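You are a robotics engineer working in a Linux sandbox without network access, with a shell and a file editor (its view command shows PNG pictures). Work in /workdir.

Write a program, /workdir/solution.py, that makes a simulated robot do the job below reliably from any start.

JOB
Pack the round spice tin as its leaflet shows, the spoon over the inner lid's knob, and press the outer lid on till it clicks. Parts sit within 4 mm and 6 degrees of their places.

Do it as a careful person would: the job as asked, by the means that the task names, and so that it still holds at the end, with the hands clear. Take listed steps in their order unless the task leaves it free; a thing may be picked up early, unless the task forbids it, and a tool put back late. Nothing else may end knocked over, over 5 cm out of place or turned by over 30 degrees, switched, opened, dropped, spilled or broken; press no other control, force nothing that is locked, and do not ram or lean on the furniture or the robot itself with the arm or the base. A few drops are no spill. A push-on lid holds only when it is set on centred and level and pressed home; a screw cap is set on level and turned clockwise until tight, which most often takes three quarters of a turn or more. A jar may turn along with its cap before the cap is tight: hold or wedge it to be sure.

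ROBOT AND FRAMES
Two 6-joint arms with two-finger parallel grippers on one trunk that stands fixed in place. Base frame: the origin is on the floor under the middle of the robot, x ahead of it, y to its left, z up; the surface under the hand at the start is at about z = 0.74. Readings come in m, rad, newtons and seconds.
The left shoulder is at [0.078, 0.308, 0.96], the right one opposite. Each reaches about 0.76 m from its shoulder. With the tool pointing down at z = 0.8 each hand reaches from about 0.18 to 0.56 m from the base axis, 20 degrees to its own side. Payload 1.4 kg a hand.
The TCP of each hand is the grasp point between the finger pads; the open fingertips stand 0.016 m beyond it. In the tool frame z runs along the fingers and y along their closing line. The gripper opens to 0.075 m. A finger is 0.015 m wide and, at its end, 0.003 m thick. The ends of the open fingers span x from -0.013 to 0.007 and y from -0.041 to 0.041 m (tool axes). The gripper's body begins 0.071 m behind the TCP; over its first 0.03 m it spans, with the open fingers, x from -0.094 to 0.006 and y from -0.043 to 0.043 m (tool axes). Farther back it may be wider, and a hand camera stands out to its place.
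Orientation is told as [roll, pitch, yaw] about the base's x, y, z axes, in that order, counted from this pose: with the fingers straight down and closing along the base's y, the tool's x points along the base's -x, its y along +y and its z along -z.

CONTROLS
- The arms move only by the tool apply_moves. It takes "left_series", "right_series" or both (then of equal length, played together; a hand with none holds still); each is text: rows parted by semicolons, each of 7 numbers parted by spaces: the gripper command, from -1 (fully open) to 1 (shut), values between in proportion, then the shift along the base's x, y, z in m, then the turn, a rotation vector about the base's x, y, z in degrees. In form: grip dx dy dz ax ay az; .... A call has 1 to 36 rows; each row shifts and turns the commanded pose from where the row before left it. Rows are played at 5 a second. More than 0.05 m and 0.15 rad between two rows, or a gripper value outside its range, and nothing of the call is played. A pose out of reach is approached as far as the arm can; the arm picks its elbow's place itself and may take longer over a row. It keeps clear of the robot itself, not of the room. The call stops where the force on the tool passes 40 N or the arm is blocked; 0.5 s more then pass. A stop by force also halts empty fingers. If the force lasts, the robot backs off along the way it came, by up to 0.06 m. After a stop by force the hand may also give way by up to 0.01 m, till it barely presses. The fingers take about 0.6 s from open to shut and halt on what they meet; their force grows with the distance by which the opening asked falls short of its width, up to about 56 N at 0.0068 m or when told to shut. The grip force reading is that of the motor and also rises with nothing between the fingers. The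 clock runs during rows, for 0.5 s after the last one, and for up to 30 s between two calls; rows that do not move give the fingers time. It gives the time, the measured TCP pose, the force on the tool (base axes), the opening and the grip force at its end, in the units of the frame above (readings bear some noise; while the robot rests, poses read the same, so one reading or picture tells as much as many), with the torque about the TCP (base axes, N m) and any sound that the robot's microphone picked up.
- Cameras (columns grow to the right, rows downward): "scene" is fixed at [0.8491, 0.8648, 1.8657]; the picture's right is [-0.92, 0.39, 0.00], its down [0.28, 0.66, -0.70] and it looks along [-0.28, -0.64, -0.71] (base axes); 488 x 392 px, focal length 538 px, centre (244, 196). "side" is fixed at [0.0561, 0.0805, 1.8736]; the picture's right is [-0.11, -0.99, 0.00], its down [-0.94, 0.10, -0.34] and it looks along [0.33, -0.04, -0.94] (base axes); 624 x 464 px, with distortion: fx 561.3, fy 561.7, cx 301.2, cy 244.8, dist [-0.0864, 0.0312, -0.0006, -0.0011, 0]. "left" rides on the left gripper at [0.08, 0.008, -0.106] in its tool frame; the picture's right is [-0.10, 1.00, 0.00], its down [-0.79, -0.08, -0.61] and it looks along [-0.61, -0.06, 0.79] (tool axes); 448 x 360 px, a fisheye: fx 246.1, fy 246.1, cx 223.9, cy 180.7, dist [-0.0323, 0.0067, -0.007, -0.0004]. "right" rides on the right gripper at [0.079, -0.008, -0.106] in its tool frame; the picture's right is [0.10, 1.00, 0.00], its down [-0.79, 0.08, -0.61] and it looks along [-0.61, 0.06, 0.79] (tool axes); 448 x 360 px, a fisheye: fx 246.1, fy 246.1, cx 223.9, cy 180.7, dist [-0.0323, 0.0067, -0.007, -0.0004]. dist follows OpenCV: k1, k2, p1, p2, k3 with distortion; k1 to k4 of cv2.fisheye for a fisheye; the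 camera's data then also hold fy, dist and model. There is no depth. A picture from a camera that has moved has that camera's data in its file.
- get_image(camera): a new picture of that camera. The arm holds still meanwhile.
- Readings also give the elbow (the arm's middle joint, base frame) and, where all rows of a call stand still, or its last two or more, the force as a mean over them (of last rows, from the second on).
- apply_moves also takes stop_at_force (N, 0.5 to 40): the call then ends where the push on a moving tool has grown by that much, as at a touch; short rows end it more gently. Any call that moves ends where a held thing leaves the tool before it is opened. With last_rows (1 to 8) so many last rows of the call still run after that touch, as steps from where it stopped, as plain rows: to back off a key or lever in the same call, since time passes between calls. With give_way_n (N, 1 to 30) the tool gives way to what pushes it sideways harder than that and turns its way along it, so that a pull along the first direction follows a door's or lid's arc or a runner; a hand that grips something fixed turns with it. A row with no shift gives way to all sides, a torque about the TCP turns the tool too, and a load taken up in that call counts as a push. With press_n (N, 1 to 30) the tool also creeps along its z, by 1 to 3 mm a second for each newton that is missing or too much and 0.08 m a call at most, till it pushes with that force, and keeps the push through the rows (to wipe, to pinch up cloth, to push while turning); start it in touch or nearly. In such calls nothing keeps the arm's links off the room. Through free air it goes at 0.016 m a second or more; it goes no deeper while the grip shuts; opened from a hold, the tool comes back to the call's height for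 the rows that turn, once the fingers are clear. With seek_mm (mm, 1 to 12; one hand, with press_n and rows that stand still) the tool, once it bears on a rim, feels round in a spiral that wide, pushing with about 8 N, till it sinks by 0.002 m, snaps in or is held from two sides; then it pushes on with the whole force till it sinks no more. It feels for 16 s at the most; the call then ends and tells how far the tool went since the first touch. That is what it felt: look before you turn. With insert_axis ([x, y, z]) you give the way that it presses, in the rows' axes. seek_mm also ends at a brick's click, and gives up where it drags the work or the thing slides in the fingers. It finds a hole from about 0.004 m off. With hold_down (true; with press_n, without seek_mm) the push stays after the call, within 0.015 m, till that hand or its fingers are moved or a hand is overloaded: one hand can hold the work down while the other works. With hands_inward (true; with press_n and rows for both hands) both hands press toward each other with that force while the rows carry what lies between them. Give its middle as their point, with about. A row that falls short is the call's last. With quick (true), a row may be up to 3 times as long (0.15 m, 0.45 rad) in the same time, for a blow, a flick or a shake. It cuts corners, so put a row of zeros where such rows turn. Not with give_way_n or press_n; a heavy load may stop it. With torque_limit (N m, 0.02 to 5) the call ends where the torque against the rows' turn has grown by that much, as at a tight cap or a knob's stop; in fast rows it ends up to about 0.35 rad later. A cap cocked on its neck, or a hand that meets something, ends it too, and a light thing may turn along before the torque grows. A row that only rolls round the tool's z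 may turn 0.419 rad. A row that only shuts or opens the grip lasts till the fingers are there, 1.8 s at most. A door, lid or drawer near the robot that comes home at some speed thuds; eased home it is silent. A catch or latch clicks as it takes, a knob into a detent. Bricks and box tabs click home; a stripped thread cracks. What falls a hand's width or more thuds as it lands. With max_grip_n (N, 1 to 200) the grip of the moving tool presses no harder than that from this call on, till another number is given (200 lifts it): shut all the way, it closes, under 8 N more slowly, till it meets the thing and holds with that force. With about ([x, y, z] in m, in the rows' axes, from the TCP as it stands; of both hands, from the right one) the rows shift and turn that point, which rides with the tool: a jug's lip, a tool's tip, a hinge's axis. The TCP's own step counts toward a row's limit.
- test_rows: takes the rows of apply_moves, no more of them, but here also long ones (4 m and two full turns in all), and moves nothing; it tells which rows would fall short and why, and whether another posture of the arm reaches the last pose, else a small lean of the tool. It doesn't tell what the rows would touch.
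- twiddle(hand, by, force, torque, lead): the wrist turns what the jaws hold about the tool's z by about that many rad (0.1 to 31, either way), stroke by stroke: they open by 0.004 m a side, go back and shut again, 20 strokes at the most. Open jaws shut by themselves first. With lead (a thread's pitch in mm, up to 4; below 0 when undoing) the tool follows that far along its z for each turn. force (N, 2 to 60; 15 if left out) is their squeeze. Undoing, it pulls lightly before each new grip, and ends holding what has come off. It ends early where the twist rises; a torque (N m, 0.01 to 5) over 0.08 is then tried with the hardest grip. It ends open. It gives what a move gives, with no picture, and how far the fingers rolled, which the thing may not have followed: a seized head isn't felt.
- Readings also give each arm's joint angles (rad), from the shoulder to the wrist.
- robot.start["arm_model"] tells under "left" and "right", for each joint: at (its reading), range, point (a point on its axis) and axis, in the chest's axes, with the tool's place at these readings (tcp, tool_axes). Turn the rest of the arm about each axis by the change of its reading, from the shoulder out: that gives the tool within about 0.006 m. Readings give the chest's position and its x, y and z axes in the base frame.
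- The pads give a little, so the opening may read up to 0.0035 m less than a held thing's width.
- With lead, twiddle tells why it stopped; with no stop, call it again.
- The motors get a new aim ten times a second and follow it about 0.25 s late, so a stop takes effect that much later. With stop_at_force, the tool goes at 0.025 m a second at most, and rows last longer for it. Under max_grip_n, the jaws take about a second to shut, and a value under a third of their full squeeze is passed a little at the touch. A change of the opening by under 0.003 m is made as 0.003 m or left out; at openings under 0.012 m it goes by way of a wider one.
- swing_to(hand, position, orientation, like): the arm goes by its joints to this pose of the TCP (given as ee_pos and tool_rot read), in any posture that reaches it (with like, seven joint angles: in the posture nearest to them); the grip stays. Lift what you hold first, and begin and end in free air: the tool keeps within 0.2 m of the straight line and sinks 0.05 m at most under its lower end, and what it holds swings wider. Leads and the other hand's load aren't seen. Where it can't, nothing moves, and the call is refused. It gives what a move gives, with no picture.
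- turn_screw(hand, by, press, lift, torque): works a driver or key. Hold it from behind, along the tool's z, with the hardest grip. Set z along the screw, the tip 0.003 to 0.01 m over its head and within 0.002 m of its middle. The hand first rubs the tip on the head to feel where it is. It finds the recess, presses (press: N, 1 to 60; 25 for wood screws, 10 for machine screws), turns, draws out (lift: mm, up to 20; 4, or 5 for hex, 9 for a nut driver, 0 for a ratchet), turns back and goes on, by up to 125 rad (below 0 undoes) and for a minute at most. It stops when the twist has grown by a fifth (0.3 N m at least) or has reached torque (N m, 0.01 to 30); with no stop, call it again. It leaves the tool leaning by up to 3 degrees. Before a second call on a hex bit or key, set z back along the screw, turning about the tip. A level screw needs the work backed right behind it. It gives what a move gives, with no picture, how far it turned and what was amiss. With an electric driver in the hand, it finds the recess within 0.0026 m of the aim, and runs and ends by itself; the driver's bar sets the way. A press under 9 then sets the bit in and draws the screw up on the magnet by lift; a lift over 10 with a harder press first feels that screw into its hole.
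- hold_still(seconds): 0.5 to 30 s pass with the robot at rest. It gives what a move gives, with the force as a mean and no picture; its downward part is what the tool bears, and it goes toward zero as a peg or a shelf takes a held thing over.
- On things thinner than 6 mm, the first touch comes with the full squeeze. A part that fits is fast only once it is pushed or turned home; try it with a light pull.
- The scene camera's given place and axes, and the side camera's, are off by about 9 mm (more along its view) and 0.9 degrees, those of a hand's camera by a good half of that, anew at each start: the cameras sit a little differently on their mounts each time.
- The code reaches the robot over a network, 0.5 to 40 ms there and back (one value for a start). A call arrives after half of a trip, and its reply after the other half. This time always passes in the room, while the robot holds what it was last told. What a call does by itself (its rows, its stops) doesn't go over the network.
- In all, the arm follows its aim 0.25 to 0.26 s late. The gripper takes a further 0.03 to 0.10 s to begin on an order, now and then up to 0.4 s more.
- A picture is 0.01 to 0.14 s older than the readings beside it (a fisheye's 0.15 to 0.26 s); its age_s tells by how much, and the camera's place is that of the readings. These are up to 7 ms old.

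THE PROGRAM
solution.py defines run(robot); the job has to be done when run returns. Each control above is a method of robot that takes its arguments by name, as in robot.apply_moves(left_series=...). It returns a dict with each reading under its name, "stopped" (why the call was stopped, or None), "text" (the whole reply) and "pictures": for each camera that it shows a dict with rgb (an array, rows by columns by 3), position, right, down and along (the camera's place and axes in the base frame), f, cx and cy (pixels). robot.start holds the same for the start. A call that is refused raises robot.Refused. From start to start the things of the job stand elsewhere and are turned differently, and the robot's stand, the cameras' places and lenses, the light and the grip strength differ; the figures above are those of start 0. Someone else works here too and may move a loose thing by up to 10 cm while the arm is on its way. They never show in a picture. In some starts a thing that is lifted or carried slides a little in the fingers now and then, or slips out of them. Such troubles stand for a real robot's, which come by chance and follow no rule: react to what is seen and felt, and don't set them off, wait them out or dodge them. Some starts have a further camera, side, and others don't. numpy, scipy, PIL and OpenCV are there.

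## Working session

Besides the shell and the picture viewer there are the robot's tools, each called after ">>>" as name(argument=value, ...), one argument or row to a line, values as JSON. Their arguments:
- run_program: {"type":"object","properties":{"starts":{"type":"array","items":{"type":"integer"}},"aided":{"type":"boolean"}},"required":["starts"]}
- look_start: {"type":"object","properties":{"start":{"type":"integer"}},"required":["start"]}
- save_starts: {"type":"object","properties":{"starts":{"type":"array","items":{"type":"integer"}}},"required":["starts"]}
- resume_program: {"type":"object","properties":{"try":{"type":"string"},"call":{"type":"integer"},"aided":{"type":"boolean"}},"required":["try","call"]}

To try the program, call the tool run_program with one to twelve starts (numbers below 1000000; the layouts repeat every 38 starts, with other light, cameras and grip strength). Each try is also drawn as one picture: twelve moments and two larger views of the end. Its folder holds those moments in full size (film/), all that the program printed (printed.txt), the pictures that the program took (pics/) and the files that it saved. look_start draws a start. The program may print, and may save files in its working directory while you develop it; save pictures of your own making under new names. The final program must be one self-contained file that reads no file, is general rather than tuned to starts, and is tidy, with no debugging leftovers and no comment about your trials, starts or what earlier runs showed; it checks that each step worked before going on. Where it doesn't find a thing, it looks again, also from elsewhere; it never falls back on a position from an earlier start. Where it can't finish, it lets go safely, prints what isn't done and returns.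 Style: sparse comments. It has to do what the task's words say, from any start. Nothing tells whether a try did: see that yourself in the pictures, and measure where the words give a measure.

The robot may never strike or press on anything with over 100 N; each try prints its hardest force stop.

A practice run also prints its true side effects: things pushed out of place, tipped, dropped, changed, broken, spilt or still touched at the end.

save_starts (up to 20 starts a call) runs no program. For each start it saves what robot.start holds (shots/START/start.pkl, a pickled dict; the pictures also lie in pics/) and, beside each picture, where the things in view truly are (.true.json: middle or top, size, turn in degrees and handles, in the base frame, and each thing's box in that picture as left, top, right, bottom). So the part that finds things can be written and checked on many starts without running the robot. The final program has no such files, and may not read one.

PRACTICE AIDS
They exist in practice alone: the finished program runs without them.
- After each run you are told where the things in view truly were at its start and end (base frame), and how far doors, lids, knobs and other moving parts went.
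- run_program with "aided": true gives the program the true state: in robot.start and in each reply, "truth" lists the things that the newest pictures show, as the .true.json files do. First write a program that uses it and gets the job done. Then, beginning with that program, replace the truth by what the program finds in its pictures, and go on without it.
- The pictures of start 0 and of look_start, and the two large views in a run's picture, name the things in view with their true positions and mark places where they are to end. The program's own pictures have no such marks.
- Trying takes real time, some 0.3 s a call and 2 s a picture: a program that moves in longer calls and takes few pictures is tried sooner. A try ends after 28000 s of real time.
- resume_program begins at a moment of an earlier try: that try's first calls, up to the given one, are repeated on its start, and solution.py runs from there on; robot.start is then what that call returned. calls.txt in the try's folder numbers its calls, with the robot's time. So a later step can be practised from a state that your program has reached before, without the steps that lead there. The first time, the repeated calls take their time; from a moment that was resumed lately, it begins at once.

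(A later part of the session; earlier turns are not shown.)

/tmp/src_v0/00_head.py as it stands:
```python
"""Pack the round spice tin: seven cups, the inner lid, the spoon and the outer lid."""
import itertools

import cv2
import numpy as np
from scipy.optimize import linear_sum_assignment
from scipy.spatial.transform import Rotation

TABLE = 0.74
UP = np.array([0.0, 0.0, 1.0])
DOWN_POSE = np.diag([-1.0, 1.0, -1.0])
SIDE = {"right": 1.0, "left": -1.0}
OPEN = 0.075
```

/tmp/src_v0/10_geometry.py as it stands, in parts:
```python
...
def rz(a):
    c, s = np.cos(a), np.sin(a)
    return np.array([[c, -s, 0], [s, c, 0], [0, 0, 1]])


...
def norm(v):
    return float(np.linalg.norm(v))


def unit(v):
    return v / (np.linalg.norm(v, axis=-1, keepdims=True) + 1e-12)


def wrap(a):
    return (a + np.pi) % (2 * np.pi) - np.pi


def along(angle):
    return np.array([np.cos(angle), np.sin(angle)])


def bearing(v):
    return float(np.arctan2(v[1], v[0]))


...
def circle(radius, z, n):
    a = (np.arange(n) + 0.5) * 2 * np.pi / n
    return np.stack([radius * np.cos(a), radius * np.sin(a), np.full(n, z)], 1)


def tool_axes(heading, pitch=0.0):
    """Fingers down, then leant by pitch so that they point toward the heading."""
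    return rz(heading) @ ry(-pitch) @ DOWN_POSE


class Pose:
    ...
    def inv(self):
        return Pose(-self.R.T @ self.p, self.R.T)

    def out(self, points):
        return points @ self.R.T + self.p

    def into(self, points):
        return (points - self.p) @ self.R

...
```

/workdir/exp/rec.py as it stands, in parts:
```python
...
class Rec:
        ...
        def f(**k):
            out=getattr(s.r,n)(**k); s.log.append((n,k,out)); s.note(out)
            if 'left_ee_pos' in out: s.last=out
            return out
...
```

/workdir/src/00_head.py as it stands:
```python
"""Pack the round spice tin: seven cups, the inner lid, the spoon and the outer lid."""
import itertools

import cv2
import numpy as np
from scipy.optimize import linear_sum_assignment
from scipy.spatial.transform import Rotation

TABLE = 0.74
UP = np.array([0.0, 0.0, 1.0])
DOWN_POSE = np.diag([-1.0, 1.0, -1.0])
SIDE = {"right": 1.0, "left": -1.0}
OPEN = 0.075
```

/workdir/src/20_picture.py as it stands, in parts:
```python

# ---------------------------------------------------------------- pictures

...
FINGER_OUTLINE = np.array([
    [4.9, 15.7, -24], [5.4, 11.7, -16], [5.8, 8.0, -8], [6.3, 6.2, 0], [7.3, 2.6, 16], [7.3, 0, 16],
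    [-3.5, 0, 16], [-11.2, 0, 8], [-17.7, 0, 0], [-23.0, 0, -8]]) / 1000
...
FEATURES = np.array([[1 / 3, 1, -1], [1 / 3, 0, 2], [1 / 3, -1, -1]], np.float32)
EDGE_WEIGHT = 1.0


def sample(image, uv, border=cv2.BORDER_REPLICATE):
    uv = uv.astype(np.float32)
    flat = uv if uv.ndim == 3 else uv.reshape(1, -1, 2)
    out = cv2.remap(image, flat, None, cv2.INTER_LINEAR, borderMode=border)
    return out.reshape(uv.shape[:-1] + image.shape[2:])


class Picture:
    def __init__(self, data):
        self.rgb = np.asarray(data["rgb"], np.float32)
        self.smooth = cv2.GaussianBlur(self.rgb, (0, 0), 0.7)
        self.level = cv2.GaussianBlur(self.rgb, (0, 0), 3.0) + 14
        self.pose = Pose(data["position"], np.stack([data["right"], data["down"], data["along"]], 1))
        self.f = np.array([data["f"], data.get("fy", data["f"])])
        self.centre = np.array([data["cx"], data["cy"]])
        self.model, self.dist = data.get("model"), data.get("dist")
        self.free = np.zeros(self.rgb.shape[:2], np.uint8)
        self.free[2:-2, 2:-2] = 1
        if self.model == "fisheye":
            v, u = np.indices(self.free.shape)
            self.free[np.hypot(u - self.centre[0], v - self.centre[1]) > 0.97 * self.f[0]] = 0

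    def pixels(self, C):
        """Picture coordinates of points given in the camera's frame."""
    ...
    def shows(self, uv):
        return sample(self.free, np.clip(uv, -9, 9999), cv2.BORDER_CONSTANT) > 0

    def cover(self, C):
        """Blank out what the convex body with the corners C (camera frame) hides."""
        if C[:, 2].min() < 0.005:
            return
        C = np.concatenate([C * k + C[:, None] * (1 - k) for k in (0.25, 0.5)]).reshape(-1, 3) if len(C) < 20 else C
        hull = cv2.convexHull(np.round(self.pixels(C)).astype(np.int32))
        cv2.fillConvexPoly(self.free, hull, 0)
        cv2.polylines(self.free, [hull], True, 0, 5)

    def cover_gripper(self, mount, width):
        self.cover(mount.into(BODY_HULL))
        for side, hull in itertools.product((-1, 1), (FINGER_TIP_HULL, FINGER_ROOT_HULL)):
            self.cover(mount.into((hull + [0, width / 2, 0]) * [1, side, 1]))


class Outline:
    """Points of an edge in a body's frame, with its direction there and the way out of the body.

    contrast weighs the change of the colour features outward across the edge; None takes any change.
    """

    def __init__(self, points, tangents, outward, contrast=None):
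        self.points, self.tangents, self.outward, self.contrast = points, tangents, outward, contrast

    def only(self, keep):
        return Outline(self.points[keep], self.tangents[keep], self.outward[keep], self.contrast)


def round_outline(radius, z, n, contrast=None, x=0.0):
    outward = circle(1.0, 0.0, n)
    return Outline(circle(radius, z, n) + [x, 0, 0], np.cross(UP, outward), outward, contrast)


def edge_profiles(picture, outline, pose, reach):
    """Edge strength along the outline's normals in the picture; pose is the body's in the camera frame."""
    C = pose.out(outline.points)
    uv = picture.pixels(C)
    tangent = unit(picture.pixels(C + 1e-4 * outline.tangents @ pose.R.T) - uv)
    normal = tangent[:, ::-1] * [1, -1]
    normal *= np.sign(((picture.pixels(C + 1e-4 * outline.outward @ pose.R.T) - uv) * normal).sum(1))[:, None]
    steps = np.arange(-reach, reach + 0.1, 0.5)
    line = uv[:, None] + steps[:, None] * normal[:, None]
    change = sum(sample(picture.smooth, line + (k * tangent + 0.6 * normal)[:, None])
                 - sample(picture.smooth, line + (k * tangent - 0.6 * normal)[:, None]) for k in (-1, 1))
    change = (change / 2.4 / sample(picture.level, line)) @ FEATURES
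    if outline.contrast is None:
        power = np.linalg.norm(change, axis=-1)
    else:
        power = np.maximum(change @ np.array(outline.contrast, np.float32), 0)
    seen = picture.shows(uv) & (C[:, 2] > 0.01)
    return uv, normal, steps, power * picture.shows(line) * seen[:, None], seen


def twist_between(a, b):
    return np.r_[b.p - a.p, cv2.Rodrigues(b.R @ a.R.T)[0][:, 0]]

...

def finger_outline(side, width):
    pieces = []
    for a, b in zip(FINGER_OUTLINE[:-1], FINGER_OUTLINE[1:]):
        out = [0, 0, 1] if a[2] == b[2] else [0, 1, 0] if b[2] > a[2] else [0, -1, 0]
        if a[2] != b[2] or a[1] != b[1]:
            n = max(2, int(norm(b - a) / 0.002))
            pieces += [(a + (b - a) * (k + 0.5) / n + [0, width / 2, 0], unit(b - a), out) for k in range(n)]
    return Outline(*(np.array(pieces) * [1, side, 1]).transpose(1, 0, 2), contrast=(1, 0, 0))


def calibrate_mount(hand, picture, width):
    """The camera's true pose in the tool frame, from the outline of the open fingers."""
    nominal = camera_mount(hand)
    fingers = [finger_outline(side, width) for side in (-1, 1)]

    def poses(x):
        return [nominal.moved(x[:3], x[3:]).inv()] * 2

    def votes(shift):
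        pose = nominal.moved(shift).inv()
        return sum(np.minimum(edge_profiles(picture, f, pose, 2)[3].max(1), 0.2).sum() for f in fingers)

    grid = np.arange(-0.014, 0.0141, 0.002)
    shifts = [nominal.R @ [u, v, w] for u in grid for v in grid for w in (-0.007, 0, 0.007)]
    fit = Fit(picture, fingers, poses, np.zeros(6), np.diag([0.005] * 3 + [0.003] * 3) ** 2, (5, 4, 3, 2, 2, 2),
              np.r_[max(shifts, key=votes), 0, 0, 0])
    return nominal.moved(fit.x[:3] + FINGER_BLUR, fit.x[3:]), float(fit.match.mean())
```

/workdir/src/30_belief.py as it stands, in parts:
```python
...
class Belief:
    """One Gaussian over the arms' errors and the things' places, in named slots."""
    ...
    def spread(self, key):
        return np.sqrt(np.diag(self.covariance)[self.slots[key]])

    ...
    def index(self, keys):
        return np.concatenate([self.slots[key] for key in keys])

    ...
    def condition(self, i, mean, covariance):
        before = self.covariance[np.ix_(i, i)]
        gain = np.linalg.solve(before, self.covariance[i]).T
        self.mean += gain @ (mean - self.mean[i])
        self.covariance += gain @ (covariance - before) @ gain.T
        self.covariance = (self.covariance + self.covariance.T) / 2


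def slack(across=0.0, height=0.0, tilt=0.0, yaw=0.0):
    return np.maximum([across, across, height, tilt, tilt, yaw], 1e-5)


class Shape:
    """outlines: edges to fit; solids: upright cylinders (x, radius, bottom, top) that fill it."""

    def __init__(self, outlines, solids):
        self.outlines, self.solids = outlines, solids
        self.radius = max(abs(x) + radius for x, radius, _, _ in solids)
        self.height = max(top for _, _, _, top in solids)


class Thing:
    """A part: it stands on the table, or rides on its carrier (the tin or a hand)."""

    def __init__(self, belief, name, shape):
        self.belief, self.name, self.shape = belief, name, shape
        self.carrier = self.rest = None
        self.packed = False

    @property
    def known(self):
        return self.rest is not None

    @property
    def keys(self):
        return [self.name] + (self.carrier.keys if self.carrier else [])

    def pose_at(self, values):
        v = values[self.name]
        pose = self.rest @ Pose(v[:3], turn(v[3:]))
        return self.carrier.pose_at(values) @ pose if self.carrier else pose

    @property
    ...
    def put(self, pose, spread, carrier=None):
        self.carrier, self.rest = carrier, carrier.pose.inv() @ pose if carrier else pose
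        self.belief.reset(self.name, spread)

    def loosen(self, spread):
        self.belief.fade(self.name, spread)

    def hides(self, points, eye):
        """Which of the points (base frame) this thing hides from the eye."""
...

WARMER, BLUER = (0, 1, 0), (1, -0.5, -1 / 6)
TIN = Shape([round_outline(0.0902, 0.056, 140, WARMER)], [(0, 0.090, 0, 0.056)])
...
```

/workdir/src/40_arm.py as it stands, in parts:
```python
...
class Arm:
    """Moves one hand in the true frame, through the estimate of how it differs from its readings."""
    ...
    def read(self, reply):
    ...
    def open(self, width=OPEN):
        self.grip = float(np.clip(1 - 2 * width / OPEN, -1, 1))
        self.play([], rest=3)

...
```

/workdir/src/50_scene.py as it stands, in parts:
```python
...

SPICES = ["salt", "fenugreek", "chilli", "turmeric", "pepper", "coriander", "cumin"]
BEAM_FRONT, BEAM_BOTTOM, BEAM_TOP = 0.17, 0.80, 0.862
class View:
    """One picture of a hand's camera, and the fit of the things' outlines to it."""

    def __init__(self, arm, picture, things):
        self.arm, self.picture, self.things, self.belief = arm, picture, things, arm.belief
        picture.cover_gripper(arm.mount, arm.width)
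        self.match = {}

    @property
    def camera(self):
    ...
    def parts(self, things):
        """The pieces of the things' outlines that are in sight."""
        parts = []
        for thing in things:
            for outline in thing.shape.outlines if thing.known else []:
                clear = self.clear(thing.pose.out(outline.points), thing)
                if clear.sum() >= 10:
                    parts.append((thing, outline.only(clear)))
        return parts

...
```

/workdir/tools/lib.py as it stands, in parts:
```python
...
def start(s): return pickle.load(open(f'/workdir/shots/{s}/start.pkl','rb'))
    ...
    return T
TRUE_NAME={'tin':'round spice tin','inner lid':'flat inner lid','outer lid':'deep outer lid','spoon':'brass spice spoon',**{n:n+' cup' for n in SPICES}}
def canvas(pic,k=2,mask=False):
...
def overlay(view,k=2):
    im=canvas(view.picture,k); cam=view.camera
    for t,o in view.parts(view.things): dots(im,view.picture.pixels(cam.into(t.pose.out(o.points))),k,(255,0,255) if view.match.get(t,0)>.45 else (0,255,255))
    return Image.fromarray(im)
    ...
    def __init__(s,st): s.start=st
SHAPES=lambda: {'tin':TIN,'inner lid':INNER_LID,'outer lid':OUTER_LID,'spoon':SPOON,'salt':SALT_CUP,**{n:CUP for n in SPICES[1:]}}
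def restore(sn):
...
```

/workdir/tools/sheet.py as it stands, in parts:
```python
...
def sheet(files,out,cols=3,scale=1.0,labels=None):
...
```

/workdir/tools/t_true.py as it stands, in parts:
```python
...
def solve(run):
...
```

View /workdir/view/a.png

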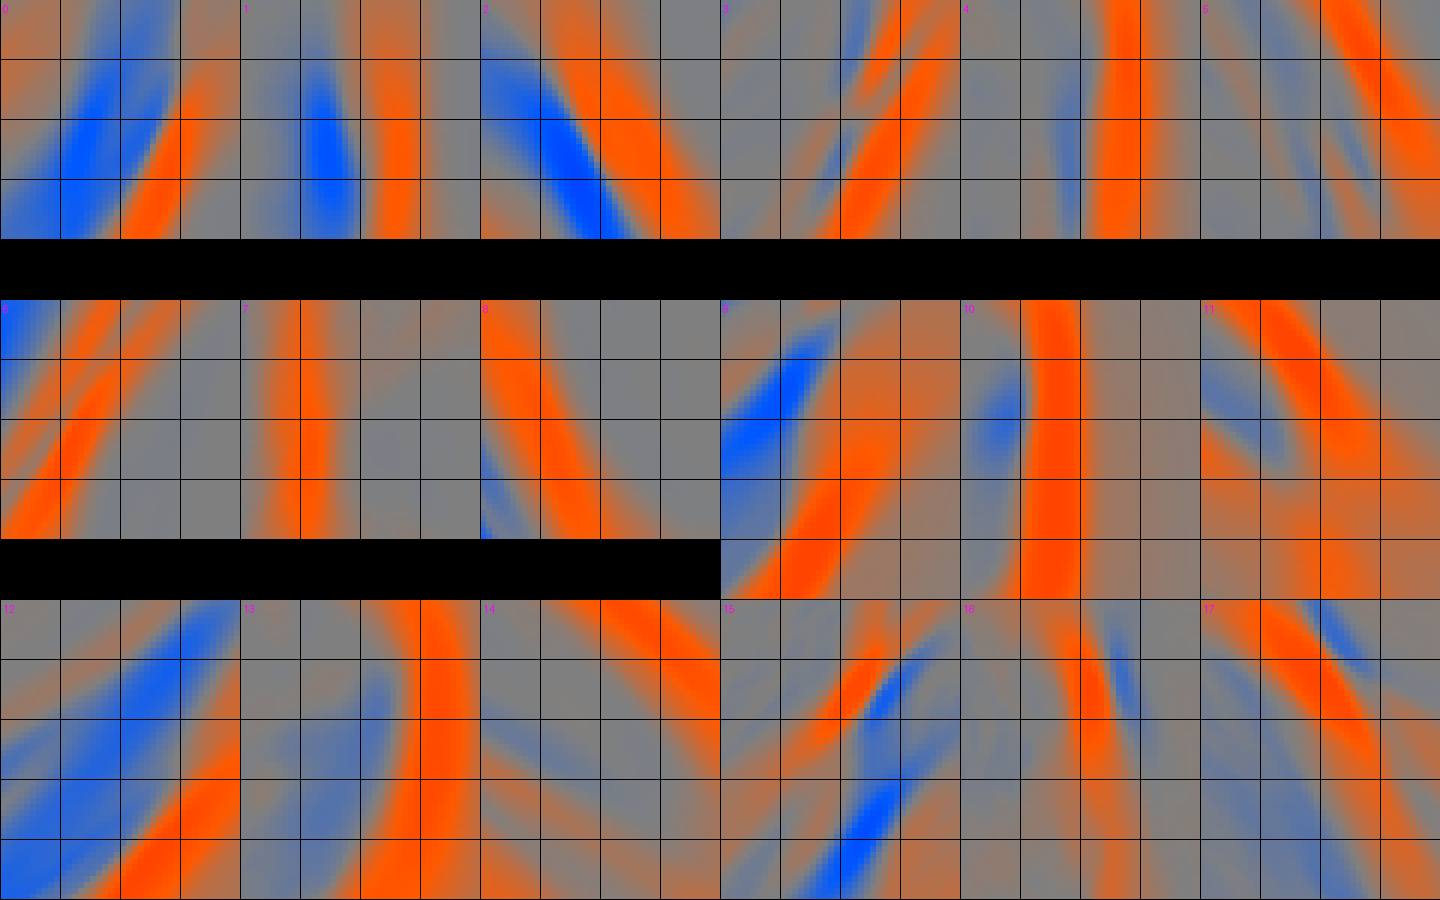

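```bash
cd /workdir && python3 - <<'E'
s=open('src/20_picture.py').read()
a=s.index('class Outline:'); b=s.index('def finger_outline')
mid='''class Outline:
    """Points of an edge in a body's frame, with its direction there and the way out of the body.

    contrast weighs the change of the colour features outward across the edge (None takes any
    change), facing bounds how squarely a point may face the eye, and blur shifts the edge, in pixels.
    """

    def __init__(self, points, tangents, outward, contrast=None, facing=(-1, 1), blur=0.0):
        self.points, self.tangents, self.outward = points, tangents, outward
        self.contrast, self.facing, self.blur = contrast, facing, blur

    def only(self, keep):
        return Outline(self.points[keep], self.tangents[keep], self.outward[keep],
                       self.contrast, self.facing, self.blur)

    def faces(self, eye):
        facing = (unit(eye - self.points) * self.outward).sum(1)
        return (facing >= self.facing[0]) & (facing <= self.facing[1])


def round_outline(radius, z, n, x=0.0, **kind):
    """A circle's outline; a radius below zero makes it that of a hole."""
    outward = circle(1.0, 0.0, n)
    return Outline(circle(radius, z, n) + [x, 0, 0], np.cross(UP, outward), outward, **kind)


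def straight_outline(segments, spacing, **kind):
    """The outline of segments (from, to, outward)."""
    pieces = []
    for a, b, outward in np.array(segments, float):
        n = max(2, int(norm(b - a) / spacing))
        pieces += [(a + (b - a) * (k + 0.5) / n, unit(b - a), outward) for k in range(n)]
    return Outline(*np.array(pieces).transpose(1, 0, 2), **kind)


def edge_normals(picture, outline, C, R):
    """Pixels and outward normals of an outline whose points are at C and axes are R in the camera frame."""
    uv = picture.pixels(C)
    turned = np.swapaxes(R, -1, -2)
    normal = unit(picture.pixels(C + 1e-4 * outline.tangents @ turned) - uv)[..., ::-1] * [1, -1]
    side = (np.cross(outline.tangents, outline.outward) @ turned * C).sum(-1)
    return uv, normal * -np.sign(side)[..., None]


def edge_profiles(picture, outline, pose, reach):
    """Edge strength along the outline's normals in the picture; pose is the body's in the camera frame."""
    C = pose.out(outline.points)
    uv, normal = edge_normals(picture, outline, C, pose.R)
    tangent = normal[:, ::-1] * [1, -1]
    steps = np.arange(-np.ceil(2 * reach) / 2, reach + 0.1, 0.5)
    line = uv[:, None] + (steps[:, None] + outline.blur) * normal[:, None]
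    change = sum(sample(picture.smooth, line + (k * tangent + 0.6 * normal)[:, None])
                 - sample(picture.smooth, line + (k * tangent - 0.6 * normal)[:, None]) for k in (-1, 1))
    change = (change / 2.4 / sample(picture.level, line)) @ FEATURES
    if outline.contrast is None:
        power = np.linalg.norm(change, axis=-1)
    else:
        power = np.maximum(change @ np.array(outline.contrast, np.float32), 0)
    seen = picture.shows(uv) & (C[:, 2] > 0.01)
    return uv, normal, steps, power * picture.shows(line) * seen[:, None], seen


def edge_votes(picture, outlines, p, R, blur):
    """For many poses (p, R, camera frame) at once: the mean support of the outlines, 0 to 1."""
    total, seen, count = 0.0, 0, 0
    for outline in outlines:
        C = outline.points @ np.swapaxes(R, -1, -2) + p[:, None]
        uv, normal = edge_normals(picture, outline, C, R)
        field = picture.edge_field(outline.contrast, blur)
        u, v = (np.clip(np.round(uv[..., k]), 0, field.shape[1 - k] - 1).astype(int) for k in (0, 1))
        way = np.round(np.arctan2(normal[..., 1], normal[..., 0]) / (2 * np.pi) * 16).astype(int) % 16
        shown = (picture.free[v, u] > 0) & (C[..., 2] > 0.01)
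        total, seen, count = total + (field[v, u, way] * shown).sum(1), seen + shown.sum(1), count + u.shape[1]
    return total / np.maximum(seen, 0.7 * count)


def twist_between(a, b):
    return np.r_[b.p - a.p, cv2.Rodrigues(b.R @ a.R.T)[0][:, 0]]


class Fit:
    """Fit of outlines to the edges in one picture, under a Gaussian prior of the unknowns x.

    poses(x) gives the pose in the camera's frame for each outline. Each outline may also be
    off by a fraction of a pixel as a whole, in size and place.
    """

    def __init__(self, picture, outlines, poses, mean, covariance, start=None, widest=12.0):
        n, root = len(mean), np.linalg.cholesky(covariance)
        z = np.zeros(n + 3 * len(outlines))
        if start is not None:
            z[:n] = np.linalg.solve(root, start - mean)
        x = mean + root @ z[:n]
        here = poses(x)
        slopes = np.array([[twist_between(a, b) for a, b in zip(here, poses(x + step))] for step in root.T * 0.1]) * 10
        doubt = [np.sqrt(np.mean((self.measure(picture, outline, pose, 1)[0] @ slopes[:, i].T) ** 2) * n)
                 for i, (outline, pose) in enumerate(zip(outlines, here))]
        reaches = np.clip(2 * np.array(doubt) + 1.5, 2, widest)
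        for _ in range(int(np.log(reaches.max() / 2) / 0.35) + 3):
            rows = []
            for i, (outline, pose) in enumerate(zip(outlines, poses(mean + root @ z[:n]))):
                J, normal, offset, weight, seen = self.measure(picture, outline, pose, reaches[i])
                own = np.zeros((len(J), len(z) - n))
                own[:, 3 * i:3 * i + 3] = np.c_[np.full(len(J), 0.25), 0.15 * normal]
                rows.append((np.c_[J @ slopes[:, i].T, own], offset - own @ z[n:], weight, seen))
            J, offset, weight = (np.concatenate([row[k] for row in rows]) for k in range(3))
            scale, step = np.repeat(reaches, [len(row[0]) for row in rows]), np.zeros(len(z))
            for share in (1, 0.5, 0.3, 0.3):
                w = weight / (1 + ((offset - J @ step) / (share * scale)) ** 2) ** 2
                H = J.T @ (w[:, None] * J) + np.eye(len(z))
                step = np.linalg.solve(H, J.T @ (w * offset) - z)
            z, reaches = z + step, np.maximum(0.7 * reaches, 2)
        self.x, self.strain = mean + root @ z[:n], float(z @ z)
        self.covariance = root @ np.linalg.inv(H)[:n, :n] @ root.T
        self.seen = np.array([row[3].sum() for row in rows])
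        self.found = np.array([((np.abs(o - j @ step) < 0.9) & (w > 0.25)).sum() for j, o, w, _ in rows])
        self.match = self.found / np.maximum(self.seen, 1)

    @staticmethod
    def measure(picture, outline, pose, reach):
        uv, normal, steps, power, seen = edge_profiles(picture, outline, pose, reach + 1)
        peak = np.zeros_like(power)
        peak[:, 1:-1] = power[:, 1:-1] * (power[:, 1:-1] > power[:, :-2]) * (power[:, 1:-1] >= power[:, 2:])
        k = np.clip((np.sqrt(peak) * np.exp(-(steps / reach) ** 2)).argmax(1), 1, len(steps) - 2)
        i = np.arange(len(k))
        before, top, after = power[i, k - 1], power[i, k], power[i, k + 1]
        offset = steps[k] + 0.25 * np.clip((after - before) / (2 * top - before - after + 1e-9), -1, 1)
        weight = peak[i, k] ** 2 / (peak[i, k] ** 2 + 0.05 ** 2) * (before * after > 0)
        C = pose.out(outline.points)
        slope = np.stack([((picture.pixels(C + step) - uv) * normal).sum(1) for step in np.eye(3) * 1e-5], 1) * 1e5
        return np.c_[slope, np.cross(C - pose.p, slope)], normal, offset, weight, seen


def finger_outline(side, width):
    corners = (FINGER_OUTLINE + [0, width / 2, 0]) * [1, side, 1]
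    segments = [(a, b, [0, side * np.sign(b[2] - a[2]), a[2] == b[2]])
                for a, b in zip(corners, corners[1:]) if norm((b - a)[1:]) > 0]
    return straight_outline(segments, 0.002, contrast=BRIGHTER)


'''
c=s.index('def calibrate_mount')
tail=s[c:].replace("(5, 4, 3, 2, 2, 2),\n              np.r_[max(shifts, key=votes), 0, 0, 0])","\n              np.r_[max(shifts, key=votes), 0, 0, 0], 5)").replace("** 2, \n","** 2,\n")
head=s[:a].replace("EDGE_WEIGHT = 1.0\n","BRIGHTER, DARKER, WARMER = (1, 0, 0), (-1, 0, 0), (0, 1, 0)\nBLUER = (1, -0.5, -1 / 6)\n")
head=head.replace('''        self.free = np.zeros(self.rgb.shape[:2], np.uint8)
''','''        self.fields, self.free = {}, np.zeros(self.rgb.shape[:2], np.uint8)
''').replace('''    def cover(self, C):''','''    def edge_field(self, contrast, blur):
        """For each pixel and each of 16 directions: is there an edge of that contrast near?"""
        if (contrast, blur) not in self.fields:
            slope = np.stack([cv2.Sobel(self.smooth, cv2.CV_32F, *d) / 8 / self.level @ FEATURES
                              for d in ((1, 0), (0, 1))], -1)
            ways = circle(1.0, 0.0, 16) @ rz(np.pi / 16)
            if contrast is not None:
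                slope = np.array([contrast], np.float32) @ slope
            across, power = slope @ ways[:, :2].T.astype(np.float32), (slope ** 2).sum((2, 3))[..., None]
            share = ((across if contrast is None else np.maximum(across, 0)) ** 2).sum(2) / (power + 1e-9)
            field = (share ** 4 - (0.2 if contrast is None else 0.1)) * power / (power + 0.05 ** 2)
            self.fields[contrast, blur] = cv2.GaussianBlur(field * self.free[..., None], (0, 0), blur)
        return self.fields[contrast, blur]

    def cover(self, C):''')
open('src/20_picture.py','w').write(head+mid+tail)

s=open('src/30_belief.py').read()
a=s.index('WARMER, BLUER =')
s=s[:a]+'''NEAR, FAR = (0.0, 1), (-1, 0.15)
TIN = Shape([round_outline(0.0902, 0.056, 140, contrast=WARMER)], [(0, 0.090, 0, 0.056)])
CUP = Shape([round_outline(0.0266, 0.042, 48, contrast=BLUER, blur=-0.5)], [(0, 0.028, 0, 0.042)],
            [Grip(0, 0.035, 0.055, OPEN)])
WHITE_CUP = Shape([round_outline(0.0278, 0.042, 48, contrast=WARMER)], CUP.solids, CUP.grips)
INNER_KNOB = [round_outline(0.0075, 0.003, 20, contrast=BRIGHTER, facing=NEAR),
              round_outline(0.0075, 0.0205, 20, contrast=BRIGHTER, facing=FAR)]
INNER_LID = Shape([round_outline(0.0858, 0.003, 120, contrast=WARMER)] + INNER_KNOB,
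                  [(0, 0.086, 0, 0.003), (0, 0.0075, 0, 0.022)], [Grip(0, 0.008, 0.015, 0.042)])
OUTER_LID = Shape([round_outline(0.0895, 0.0255, 100, contrast=WARMER, facing=(-0.6, 1)),
                   round_outline(0.0855, 0.030, 100, contrast=WARMER, facing=(-1, -0.7)),
                   round_outline(0.0935, 0.0115, 100, contrast=WARMER, facing=(-0.1, 1)),
                   round_outline(0.015, 0.048, 32, contrast=BRIGHTER, facing=FAR)],
                  [(0, 0.094, 0, 0.012), (0, 0.090, 0, 0.030), (0, 0.015, 0, 0.050)], [Grip(0, 0.036, 0.030, 0.058)])
BOWL = 0.055
ENDWISE = np.radians([0, 25, -25, 50, -50, 180, 155, -155, 130, -130])
SPOON = Shape([round_outline(0.0125, 0.008, 32, facing=FAR), round_outline(0.0125, 0.0, 32, facing=NEAR),
               round_outline(-0.009, 0.008, 24, facing=FAR), round_outline(-0.009, 0.0, 24, facing=NEAR),
               round_outline(0.0145, 0.014, 32, BOWL, facing=(-1, 0.4)),
               straight_outline([[(0.015, y, 0.006), (0.039, y, 0.006), (0, np.sign(y), 0)]
                                 for y in (-0.0047, 0.0047)], 0.002)],
              [(0, 0.0125, 0, 0.008), (0.027, 0.014, 0, 0.002), (BOWL, 0.015, 0, 0.014)],
              [Grip(0.026, 0.003, 0.009, 0.030, (0, np.pi)), Grip(BOWL, 0.007, 0.028, 0.050, ENDWISE),
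               Grip(0, 0.003, 0.025, 0.047, ENDWISE)])
# The leaflet's frame has its origin in the middle of the lower edge and x pointing into the stand.
LEAFLET_HALF, LEAFLET_DEPTH, LEAFLET_HEIGHT = 0.21, 0.193, 0.265
LEAFLET = Shape([straight_outline([[(0, -LEAFLET_HALF, 0.003), (0, LEAFLET_HALF, 0.003), (-1, 0, 0)]] + [
    [(0, y, 0.003), (LEAFLET_DEPTH / 2, y, LEAFLET_HEIGHT / 2), (0, np.sign(y), 0)]
    for y in (-LEAFLET_HALF, LEAFLET_HALF)], 0.012, contrast=WARMER)], [])
'''
s=s.replace('''class Shape:
    """outlines: edges to fit; solids: upright cylinders (x, radius, bottom, top) that fill it."""

    def __init__(self, outlines, solids):
        self.outlines, self.solids = outlines, solids
        self.radius = max(abs(x) + radius for x, radius, _, _ in solids)
        self.height = max(top for _, _, _, top in solids)
''','''class Grip:
    """Where the fingertips take a thing (x, z in its frame), and the hand's headings relative to it."""

    def __init__(self, x, z, width, opening, turns=None):
        self.point, self.width, self.opening, self.turns = np.array([x, 0, z]), width, opening, turns

    def hold(self, turned, pitch):
        """The tool's pose in the thing's frame."""
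        R = tool_axes(turned, pitch)
        return Pose(self.point - R @ FINGERTIP, R)


class Shape:
    """outlines: edges to fit; solids: upright cylinders (x, radius, bottom, top) that fill it."""

    def __init__(self, outlines, solids, grips=()):
        self.outlines, self.solids, self.grips = outlines, solids, grips
        self.radius = max([x + radius for x, radius, _, _ in solids], default=0.0)
        self.height = max([top for _, _, _, top in solids], default=0.0)
''')
s=s.replace("        self.packed = False\n","        self.doubted, self.colours = False, []\n")
open('src/30_belief.py','w').write(s)
E
echo 'FINGERTIP = np.array([0.002, 0.0, 0.016])' > /tmp/l && sed -i '/^OPEN = /r /tmp/l' src/00_head.py
cat > src/50_view.py <<'E'

# ---------------------------------------------------------------- looking

BEAM_FRONT, BEAM_BOTTOM, BEAM_TOP = 0.169, 0.802, 0.862
ON_TABLE = slack(0.002, 0.0003, 0.002, 0.02)


def in_sight(picture, camera, points, things):
    """Which points (base frame) a picture from this camera pose can show."""
    C = camera.into(points)
    clear = picture.shows(picture.pixels(C)) & (C[:, 2] > 0.01)
    share = np.clip((BEAM_TOP - points[:, 2]) / np.maximum(camera.p[2] - points[:, 2], 1e-3), 0, 1)
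    clear &= points[:, 0] + share * (camera.p[0] - points[:, 0]) > BEAM_FRONT
    for thing in things:
        if thing.known and clear.any():
            clear &= ~thing.hides(points, camera.p)
    return clear


def peaks(points, votes, least, apart, most):
    """Indices of the best votes, no two of them closer than apart."""
    votes, best = votes.copy(), []
    while len(best) < most and len(votes) and votes.max() > least:
        best.append(int(votes.argmax()))
        votes[np.linalg.norm(points - points[best[-1]], axis=1) < apart] = -1
    return best


class View:
    """One picture of a hand's camera, and the fit of the things' outlines to it."""

    def __init__(self, arm, picture, things):
        self.arm, self.picture, self.things, self.belief = arm, picture, things, arm.belief
        picture.cover_gripper(arm.mount, arm.width)
        self.match, self.share = {}, {}

    @property
    def camera(self):
        return self.arm.pose @ self.arm.mount

    def parts(self, things):
        """The pieces of the things' outlines that are in sight."""
        parts, camera = [], self.camera
        for thing in things:
            if thing.known:
                pose, facing, shown = thing.pose, 0, 0
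                others = [t for t in self.things if t is not thing and not t.doubted]
                for outline in thing.outlines:
                    faces = outline.faces(pose.into(camera.p))
                    clear = faces & in_sight(self.picture, camera, pose.out(outline.points), others)
                    facing, shown = facing + faces.sum(), shown + clear.sum()
                    if clear.sum() >= 6:
                        parts.append((thing, outline.only(clear)))
                self.share[thing] = shown / max(facing, 1)
        return parts

    def fit(self, parts, start=None, widest=12.0):
        i = self.belief.index(dict.fromkeys(self.arm.keys + [key for thing, _ in parts for key in thing.keys]))
        things = list(dict.fromkeys(thing for thing, _ in parts))

        def poses(x):
            values = self.belief.values(i, x)
            camera = (self.arm.pose_at(values) @ self.arm.mount).inv()
            seen = {thing: camera @ thing.pose_at(values) for thing in things}
            return [seen[thing] for thing, _ in parts]

        fit = Fit(self.picture, [outline for _, outline in parts], poses, self.belief.mean[i],
                  self.belief.covariance[np.ix_(i, i)], None if start is None else start[i], widest)
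        fit.index, fit.state = i, self.belief.mean.copy()
        fit.state[i] = fit.x
        owns = {thing: [t is thing for t, _ in parts] for thing in things}
        fit.matches = {thing: fit.found[own].sum() / max(fit.seen[own].sum(), 12) for thing, own in owns.items()}
        return fit

    def guesses(self, parts, key):
        """States to start a fit from, where the slot key is too uncertain for the fit to find its way."""
        i = self.belief.slots[key]
        root = np.linalg.cholesky(self.belief.covariance[np.ix_(i, i)])
        draws = np.random.default_rng(0).normal(0, 1.3, (3000, len(i))) @ root.T
        votes = np.zeros(len(draws))

        def seen(thing, change):
            values = self.belief.values(i, self.belief[key] + change)
            return (self.arm.pose_at(values) @ self.arm.mount).inv() @ thing.pose_at(values)

        for thing in dict.fromkeys(thing for thing, _ in parts):
            here, outlines = seen(thing, 0.0), [outline for t, outline in parts if t is thing]
            twists = draws @ np.array([twist_between(here, seen(thing, step)) for step in np.eye(len(i)) * 1e-4]) * 1e4
            R = Rotation.from_rotvec(twists[:, 3:]).as_matrix() @ here.R
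            votes += edge_votes(self.picture, outlines, here.p + twists[:, :3], R, 2.0)
        states = np.tile(self.belief.mean, (3, 1))
        states[:, i] += draws[np.argsort(-votes)[:3]]
        return states

    def learn(self, things, unsure=None):
        """Fit what is in sight of these things, and take over what the outlines that match tell."""
        parts = self.parts(things)
        if not parts:
            return
        fits = [self.fit(parts)] + [self.fit(parts, start, 6) for start in (self.guesses(parts, unsure) if unsure else [])]
        fit = max(fits, key=lambda f: f.found.sum() - 0.3 * f.strain)
        self.match.update(fit.matches)
        good = [part for part, match in zip(parts, fit.match) if match > 0.35 and self.confirms(part[0])]
        if good:
            fit = self.fit(good, fit.state, 2)
            self.belief.condition(fit.index, fit.x, fit.covariance)

    def confirms(self, thing):
        return self.match.get(thing, 0.0) > 0.45

    def misses(self, thing):
        """The thing should show well and does not."""
        return (thing in self.match and not self.confirms(thing) and self.share[thing] > 0.4
                and norm(thing.pose.p - self.camera.p) < 0.42)

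    def refit(self, thing, spread):
        """Look for a thing that has shifted by about this spread."""
        kept = self.belief.mean.copy(), self.belief.covariance.copy(), self.match.get(thing, 0.0)
        thing.loosen(spread)
        self.learn([thing], thing.name)
        if self.match.get(thing, 0.0) < 0.6:
            self.belief.mean, self.belief.covariance, self.match[thing] = kept

    def places(self, step, z=TABLE):
        """A grid of the places on the table that the picture shows well enough."""
        camera = self.camera
        x, y = np.meshgrid(np.arange(0.16, 0.86, step), np.arange(-0.60, 0.38, step))
        points = np.stack([x.ravel(), y.ravel(), np.full(x.size, z)], 1)
        ray = camera.p - points
        points = points[(np.linalg.norm(ray, axis=1) < 0.52) & (unit(ray)[:, 2] > 0.35)]
        return points[in_sight(self.picture, camera, points + 0.02 * UP, [])]

    def votes(self, outlines, places, yaws, blur):
        camera = self.camera
        R = camera.R.T @ Rotation.from_rotvec(np.multiply.outer(yaws, UP)).as_matrix()
        return edge_votes(self.picture, outlines, camera.into(places), R, blur)

    def colour(self, pose):
        """A cup's colour against that of the table around it."""
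        def median(points):
            uv = self.picture.pixels(self.camera.into(pose.out(points)))
            return np.median(np.log(sample(self.picture.smooth, uv[self.picture.shows(uv)]) + 6), axis=0)

        inside = np.vstack([circle(r, 0.042, 12) for r in (0.006, 0.013, 0.019)])
        around = np.vstack([circle(r, 0.0, 36) for r in (0.0, 0.06, 0.09, 0.12)])
        return (median(inside) - median(around)) @ FEATURES
E
cat > src/55_scene.py <<'E'

# ---------------------------------------------------------------- finding things

# In the leaflet's order, with the colour features against the table.
SPICES = {"salt": (0.3, -0.8, 0.0), "fenugreek": (-0.6, 0.2, 0.9), "chilli": (-0.7, 0.7, -1.2),
          "turmeric": (-0.3, 1.1, 0.5), "pepper": (-1.5, -0.7, 0.0), "coriander": (0.0, -0.2, 0.15),
          "cumin": (-0.6, 0.0, -0.15)}
COLOUR_SPREAD = np.array([0.3, 0.2, 0.12])


def colour_distances(colour):
    return np.linalg.norm((np.array(list(SPICES.values())) - colour) / COLOUR_SPREAD, axis=1)


class Scene:
    """Finds the things in the hands' pictures and keeps track of them."""

    def __init__(self, robot):
        self.robot, self.belief = robot, Belief()
        self.arms = {hand: Arm(robot, self.belief, hand) for hand in SIDE}
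        self.tin, self.inner, self.outer, self.spoon, self.leaflet, self.trial = (
            Thing(self.belief, name, shape) for name, shape in (
                ("tin", TIN), ("inner lid", INNER_LID), ("outer lid", OUTER_LID), ("spoon", SPOON),
                ("leaflet", LEAFLET), ("trial", CUP)))
        self.things, self.cups = [self.tin, self.inner, self.outer, self.spoon], []
        self.spices, self.numbers = {}, itertools.count(1)

    def look(self, arm, search=False):
        picture = Picture(self.robot.get_image(camera=arm.hand)["pictures"][arm.hand])
        view = View(arm, picture, self.things)
        view.learn(self.things, arm.hand if self.belief.spread(arm.hand)[3:5].max() > 0.03 else None)
        for thing in sorted(self.things, key=lambda t: t is not self.tin):
            if view.misses(thing):
                view.refit(thing, slack(0.004, 0.004, 0.08, 0.08) if thing is arm.load else slack(0.005, yaw=0.1))
            if view.confirms(thing) or view.misses(thing):
                thing.doubted = view.misses(thing)
        if search or any(view.misses(thing) and not thing.carrier for thing in self.things):
            self.find_discs(view)
            self.find_cups(view)
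            self.find_spoon(view)
        for cup in self.cups:
            if view.confirms(cup) and view.share[cup] > 0.8 and not cup.carrier:
                cup.colours.append((view.colour(cup.pose), view.match[cup] / norm(cup.pose.p - view.camera.p) ** 2))
        self.name_cups()
        return view

    def wanted(self, view, thing):
        return not thing.carrier and not view.confirms(thing)

    def vacant(self, view, xy, radius):
        """No thing that the picture confirms, or that is being used, stands in the way."""
        return all(norm(t.pose.out(np.array([x, 0, 0]))[:2] - xy) > r + radius - 0.012
                   for t in self.things if t.known and not self.wanted(view, t) and not isinstance(t.carrier, Arm)
                   for x, r, _, _ in t.shape.solids)

    def attempt(self, view, shape, pose, spread):
        """How well a thing of this shape fits near the pose, outline by outline."""
        self.trial.shape = shape
        self.trial.put(pose, slack(spread, 0.0003, 0.002, 0.1))
        parts = view.parts([self.trial])
        if view.share[self.trial] < 0.45:
            return 0.0
        fit = view.fit(parts)
        return (fit.matches[self.trial] + fit.match.mean()) / 2 - 0.01 * max(fit.strain - 8, 0)

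    def accept(self, view, thing, pose, spread):
        thing.put(pose, slack(spread, 0.0003, 0.002, 0.1))
        view.learn([thing])
        thing.doubted = not view.confirms(thing)

    def find_discs(self, view):
        for _ in range(3):
            places, trials = view.places(0.006), []
            for thing in (self.tin, self.inner, self.outer):
                if self.wanted(view, thing) and len(places):
                    votes = view.votes([thing.shape.outlines[0].only(np.s_[::3])], places, 0.0, 3.0)
                    poses = [Pose(places[k]) for k in peaks(places, votes, 0.08, 0.05, 3)]
                    trials += [(self.attempt(view, thing.shape, pose, 0.015), thing, pose)
                               for pose in poses if self.vacant(view, pose.p[:2], 0.085)]
            match, thing, pose = max(trials, key=lambda trial: trial[0], default=(0, None, None))
            if match < 0.62:
                return
            self.accept(view, thing, pose, 0.015)

    def find_cups(self, view):
        places = view.places(0.003)
        votes = view.votes([round_outline(0.027, 0.042, 20)], places, 0.0, 1.2)
        for k in peaks(places, votes, 0.22, 0.04, 12):
            pose = Pose(places[k])
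            if not self.vacant(view, pose.p[:2], 0.028):
                continue
            colour = view.colour(pose)
            shape = WHITE_CUP if colour_distances(colour).argmin() == 0 else CUP
            if colour_distances(colour).min() < 4 and self.attempt(view, shape, pose, 0.003) > 0.6:
                cup = Thing(self.belief, f"cup {next(self.numbers)}", shape)
                for old in [c for c in self.cups if self.wanted(view, c) and norm(c.xy - pose.p[:2]) < 0.04]:
                    self.forget(old)
                self.cups.append(cup)
                self.things.append(cup)
                self.accept(view, cup, pose, 0.003)
                cup.colours.append((colour, 1.0))

    def forget(self, cup):
        self.cups.remove(cup)
        self.things.remove(cup)

    def name_cups(self):
        """Give each spice that is still on the table the cup that suits its colour best."""
        used = {name: cup for name, cup in self.spices.items() if cup.carrier}
        cups = [cup for cup in self.cups if not cup.carrier]
        names = [name for name in SPICES if name not in used]
        cost = np.zeros((len(cups), len(names)))
        for row, cup in zip(cost, cups):
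            colours, weights = zip(*cup.colours)
            distance = dict(zip(SPICES, colour_distances(np.average(colours, 0, weights))))
            row[:] = [min(distance[name], 5) ** 2 + 8 * cup.doubted for name in names]
        self.spices = {**used, **{names[j]: cups[i] for i, j in zip(*linear_sum_assignment(cost)) if cost[i, j] < 25}}
        for cup in cups:
            if cup.doubted and cup not in self.spices.values():
                self.forget(cup)

    def find_spoon(self, view):
        places = view.places(0.0025)
        if not self.wanted(view, self.spoon) or not len(places):
            return
        votes = view.votes([round_outline(0.0135, 0.011, 14)], places, 0.0, 1.2)
        ends = [places[k] for k in peaks(places, votes, 0.15, 0.012, 40) if self.vacant(view, places[k, :2], 0.02)]
        if not ends:
            return
        yaws = np.tile(np.radians(np.arange(0, 360, 3.0)), 2 * len(ends))
        rings = np.repeat(ends, 240, 0)
        rings[:, :2] -= along(yaws).T * np.tile(np.repeat([0.0, BOWL], 120), len(ends))[:, None]
        votes = view.votes([SPOON.outlines[k].only(np.s_[::2]) for k in (0, 2, 4, 5)], rings, yaws, 1.2)
        poses = [Pose(rings[k], rz(yaws[k])) for k in peaks(rings, votes, 0.15, 0.02, 3)]
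        poses += [pose @ Pose([BOWL, 0, 0], rz(np.pi)) for pose in poses[:1]]
        match, pose = max([(self.attempt(view, SPOON, pose, 0.003), pose) for pose in poses],
                          key=lambda trial: trial[0], default=(0, None))
        if match > 0.6:
            self.accept(view, self.spoon, pose, 0.003)

    def find_leaflet(self, view):
        x, y, yaws = (a.ravel() for a in np.meshgrid(np.arange(0.5, 0.85, 0.008), np.arange(-0.3, 0.3, 0.012),
                                                     np.arange(-0.45, 0.46, 0.04)))
        places = np.stack([x, y, np.full(len(x), TABLE)], 1)
        votes = view.votes(LEAFLET.outlines, places, yaws, 2.5)
        if votes.max() > 0.12:
            self.leaflet.put(Pose(places[votes.argmax()], rz(yaws[votes.argmax()])), ON_TABLE)
E
python3 - <<'E'
s=open('/workdir/src/30_belief.py').read()
s=s.replace('''    @property
    def keys(self):''','''    @property
    def outlines(self):
        return self.shape.outlines

    @property
    def keys(self):''')
open('/workdir/src/30_belief.py','w').write(s)
s=open('/workdir/tools/lib.py').read().replace("SPICES[1:]","list(SPICES)[1:]").replace("SALT_CUP","WHITE_CUP")
open('/workdir/tools/lib.py','w').write(s)
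E
cat > tools/t_find.py <<'E'
from lib import *
np.set_printoptions(precision=2)
class Replay:
    def __init__(s,st): s.start=st
    def get_image(s,camera): return s.reply
def run(name,nmax=8):
    L=pickle.load(open(f'/workdir/runs/{name}/log.pkl','rb')); T={}; rb=Replay(L[0][2]); S=Scene(rb); cnt={h:0 for h in SIDE}; ims=[]
    for h,a in S.arms.items(): a.mount,ok=calibrate_mount(h,Picture(L[0][2]['pictures'][h]),a.width)
    for n,k,r in L:
        for t in r.get('truth',[]): T[t['name']]=t
        if 'left_ee_pos' in r: S.arms['left' if 'left_series' in k else 'right'].read(r)
        if n=='get_image' and k['camera'] in SIDE and cnt[k['camera']]<nmax:
            cnt[k['camera']]+=1; rb.reply=r; t0=time.time(); v=S.look(S.arms[k['camera']],True); ims.append(overlay(v))
            nm={c:n for n,c in S.spices.items()}
            print(k['camera'][0],'%.1fs'%(time.time()-t0),' '.join('%s:%.2f%s'%(nm.get(t,t.name)[:5],m,'?'*t.doubted) for t,m in v.match.items()))
    for n,t in [(t.name,t) for t in S.things[:4]]+list(S.spices.items()):
        tr=T[TRUE_NAME[n]]; c=t.pose.out(np.array([.0285*(n=='spoon'),0,0]))[:2] if t.known else np.zeros(2)
        print('  ',n,(c-tr['centre'][:2])*1000,np.average(*(lambda a,b:(a,0,b))(*zip(*t.colours))) if t.colours else '', np.degrees(wrap(bearing(t.pose.R[:,0])-np.radians(tr['yaw']))) if n=='spoon' and t.known else '')
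    print(len(S.cups),'cups'); sheet(ims,'/workdir/view/a.png',4,.5)
for n in sys.argv[1:]: run(n)
E
python3 tools/t_find.py 006_start0
```

```text
Traceback (most recent call last):
  File "/workdir/tools/t_find.py", line 20, in <module>
    for n in sys.argv[1:]: run(n)
                           ~~~^^^
  File "/workdir/tools/t_find.py", line 13, in run
    cnt[k['camera']]+=1; rb.reply=r; t0=time.time(); v=S.look(S.arms[k['camera']],True); ims.append(overlay(v))
                                                       ~~~~~~^^^^^^^^^^^^^^^^^^^^^^^^^^
  File "/workdir/src/55_scene.py", line 39, in look
    self.find_cups(view)
    ~~~~~~~~~~~~~~^^^^^^
  File "/workdir/src/55_scene.py", line 86, in find_cups
    places = view.places(0.003)
  File "/workdir/src/50_view.py", line 131, in places
    return points[in_sight(self.picture, camera, points + 0.02 * UP, [])]
                  ~~~~~~~~^^^^^^^^^^^^^^^^^^^^^^^^^^^^^^^^^^^^^^^^^^^^^^
  File "/workdir/src/50_view.py", line 11, in in_sight
    clear = picture.shows(picture.pixels(C)) & (C[:, 2] > 0.01)
            ~~~~~~~~~~~~~^^^^^^^^^^^^^^^^^^^
  File "/workdir/src/20_picture.py", line 74, in shows
    return sample(self.free, np.clip(uv, -9, 9999), cv2.BORDER_CONSTANT) > 0
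           ~~~~~~^^^^^^^^^^^^^^^^^^^^^^^^^^^^^^^^^^^^^^^^^^^^^^^^^^^^^^^
  File "/workdir/src/20_picture.py", line 33, in sample
    out = cv2.remap(image, flat, None, cv2.INTER_LINEAR, borderMode=border)
cv2.error: OpenCV(4.12.0) /io/opencv/modules/imgproc/src/imgwarp.cpp:1713: error: (-215:Assertion failed) dst.cols < SHRT_MAX && dst.rows < SHRT_MAX && src.cols < SHRT_MAX && src.rows < SHRT_MAX in function 'remap'
```

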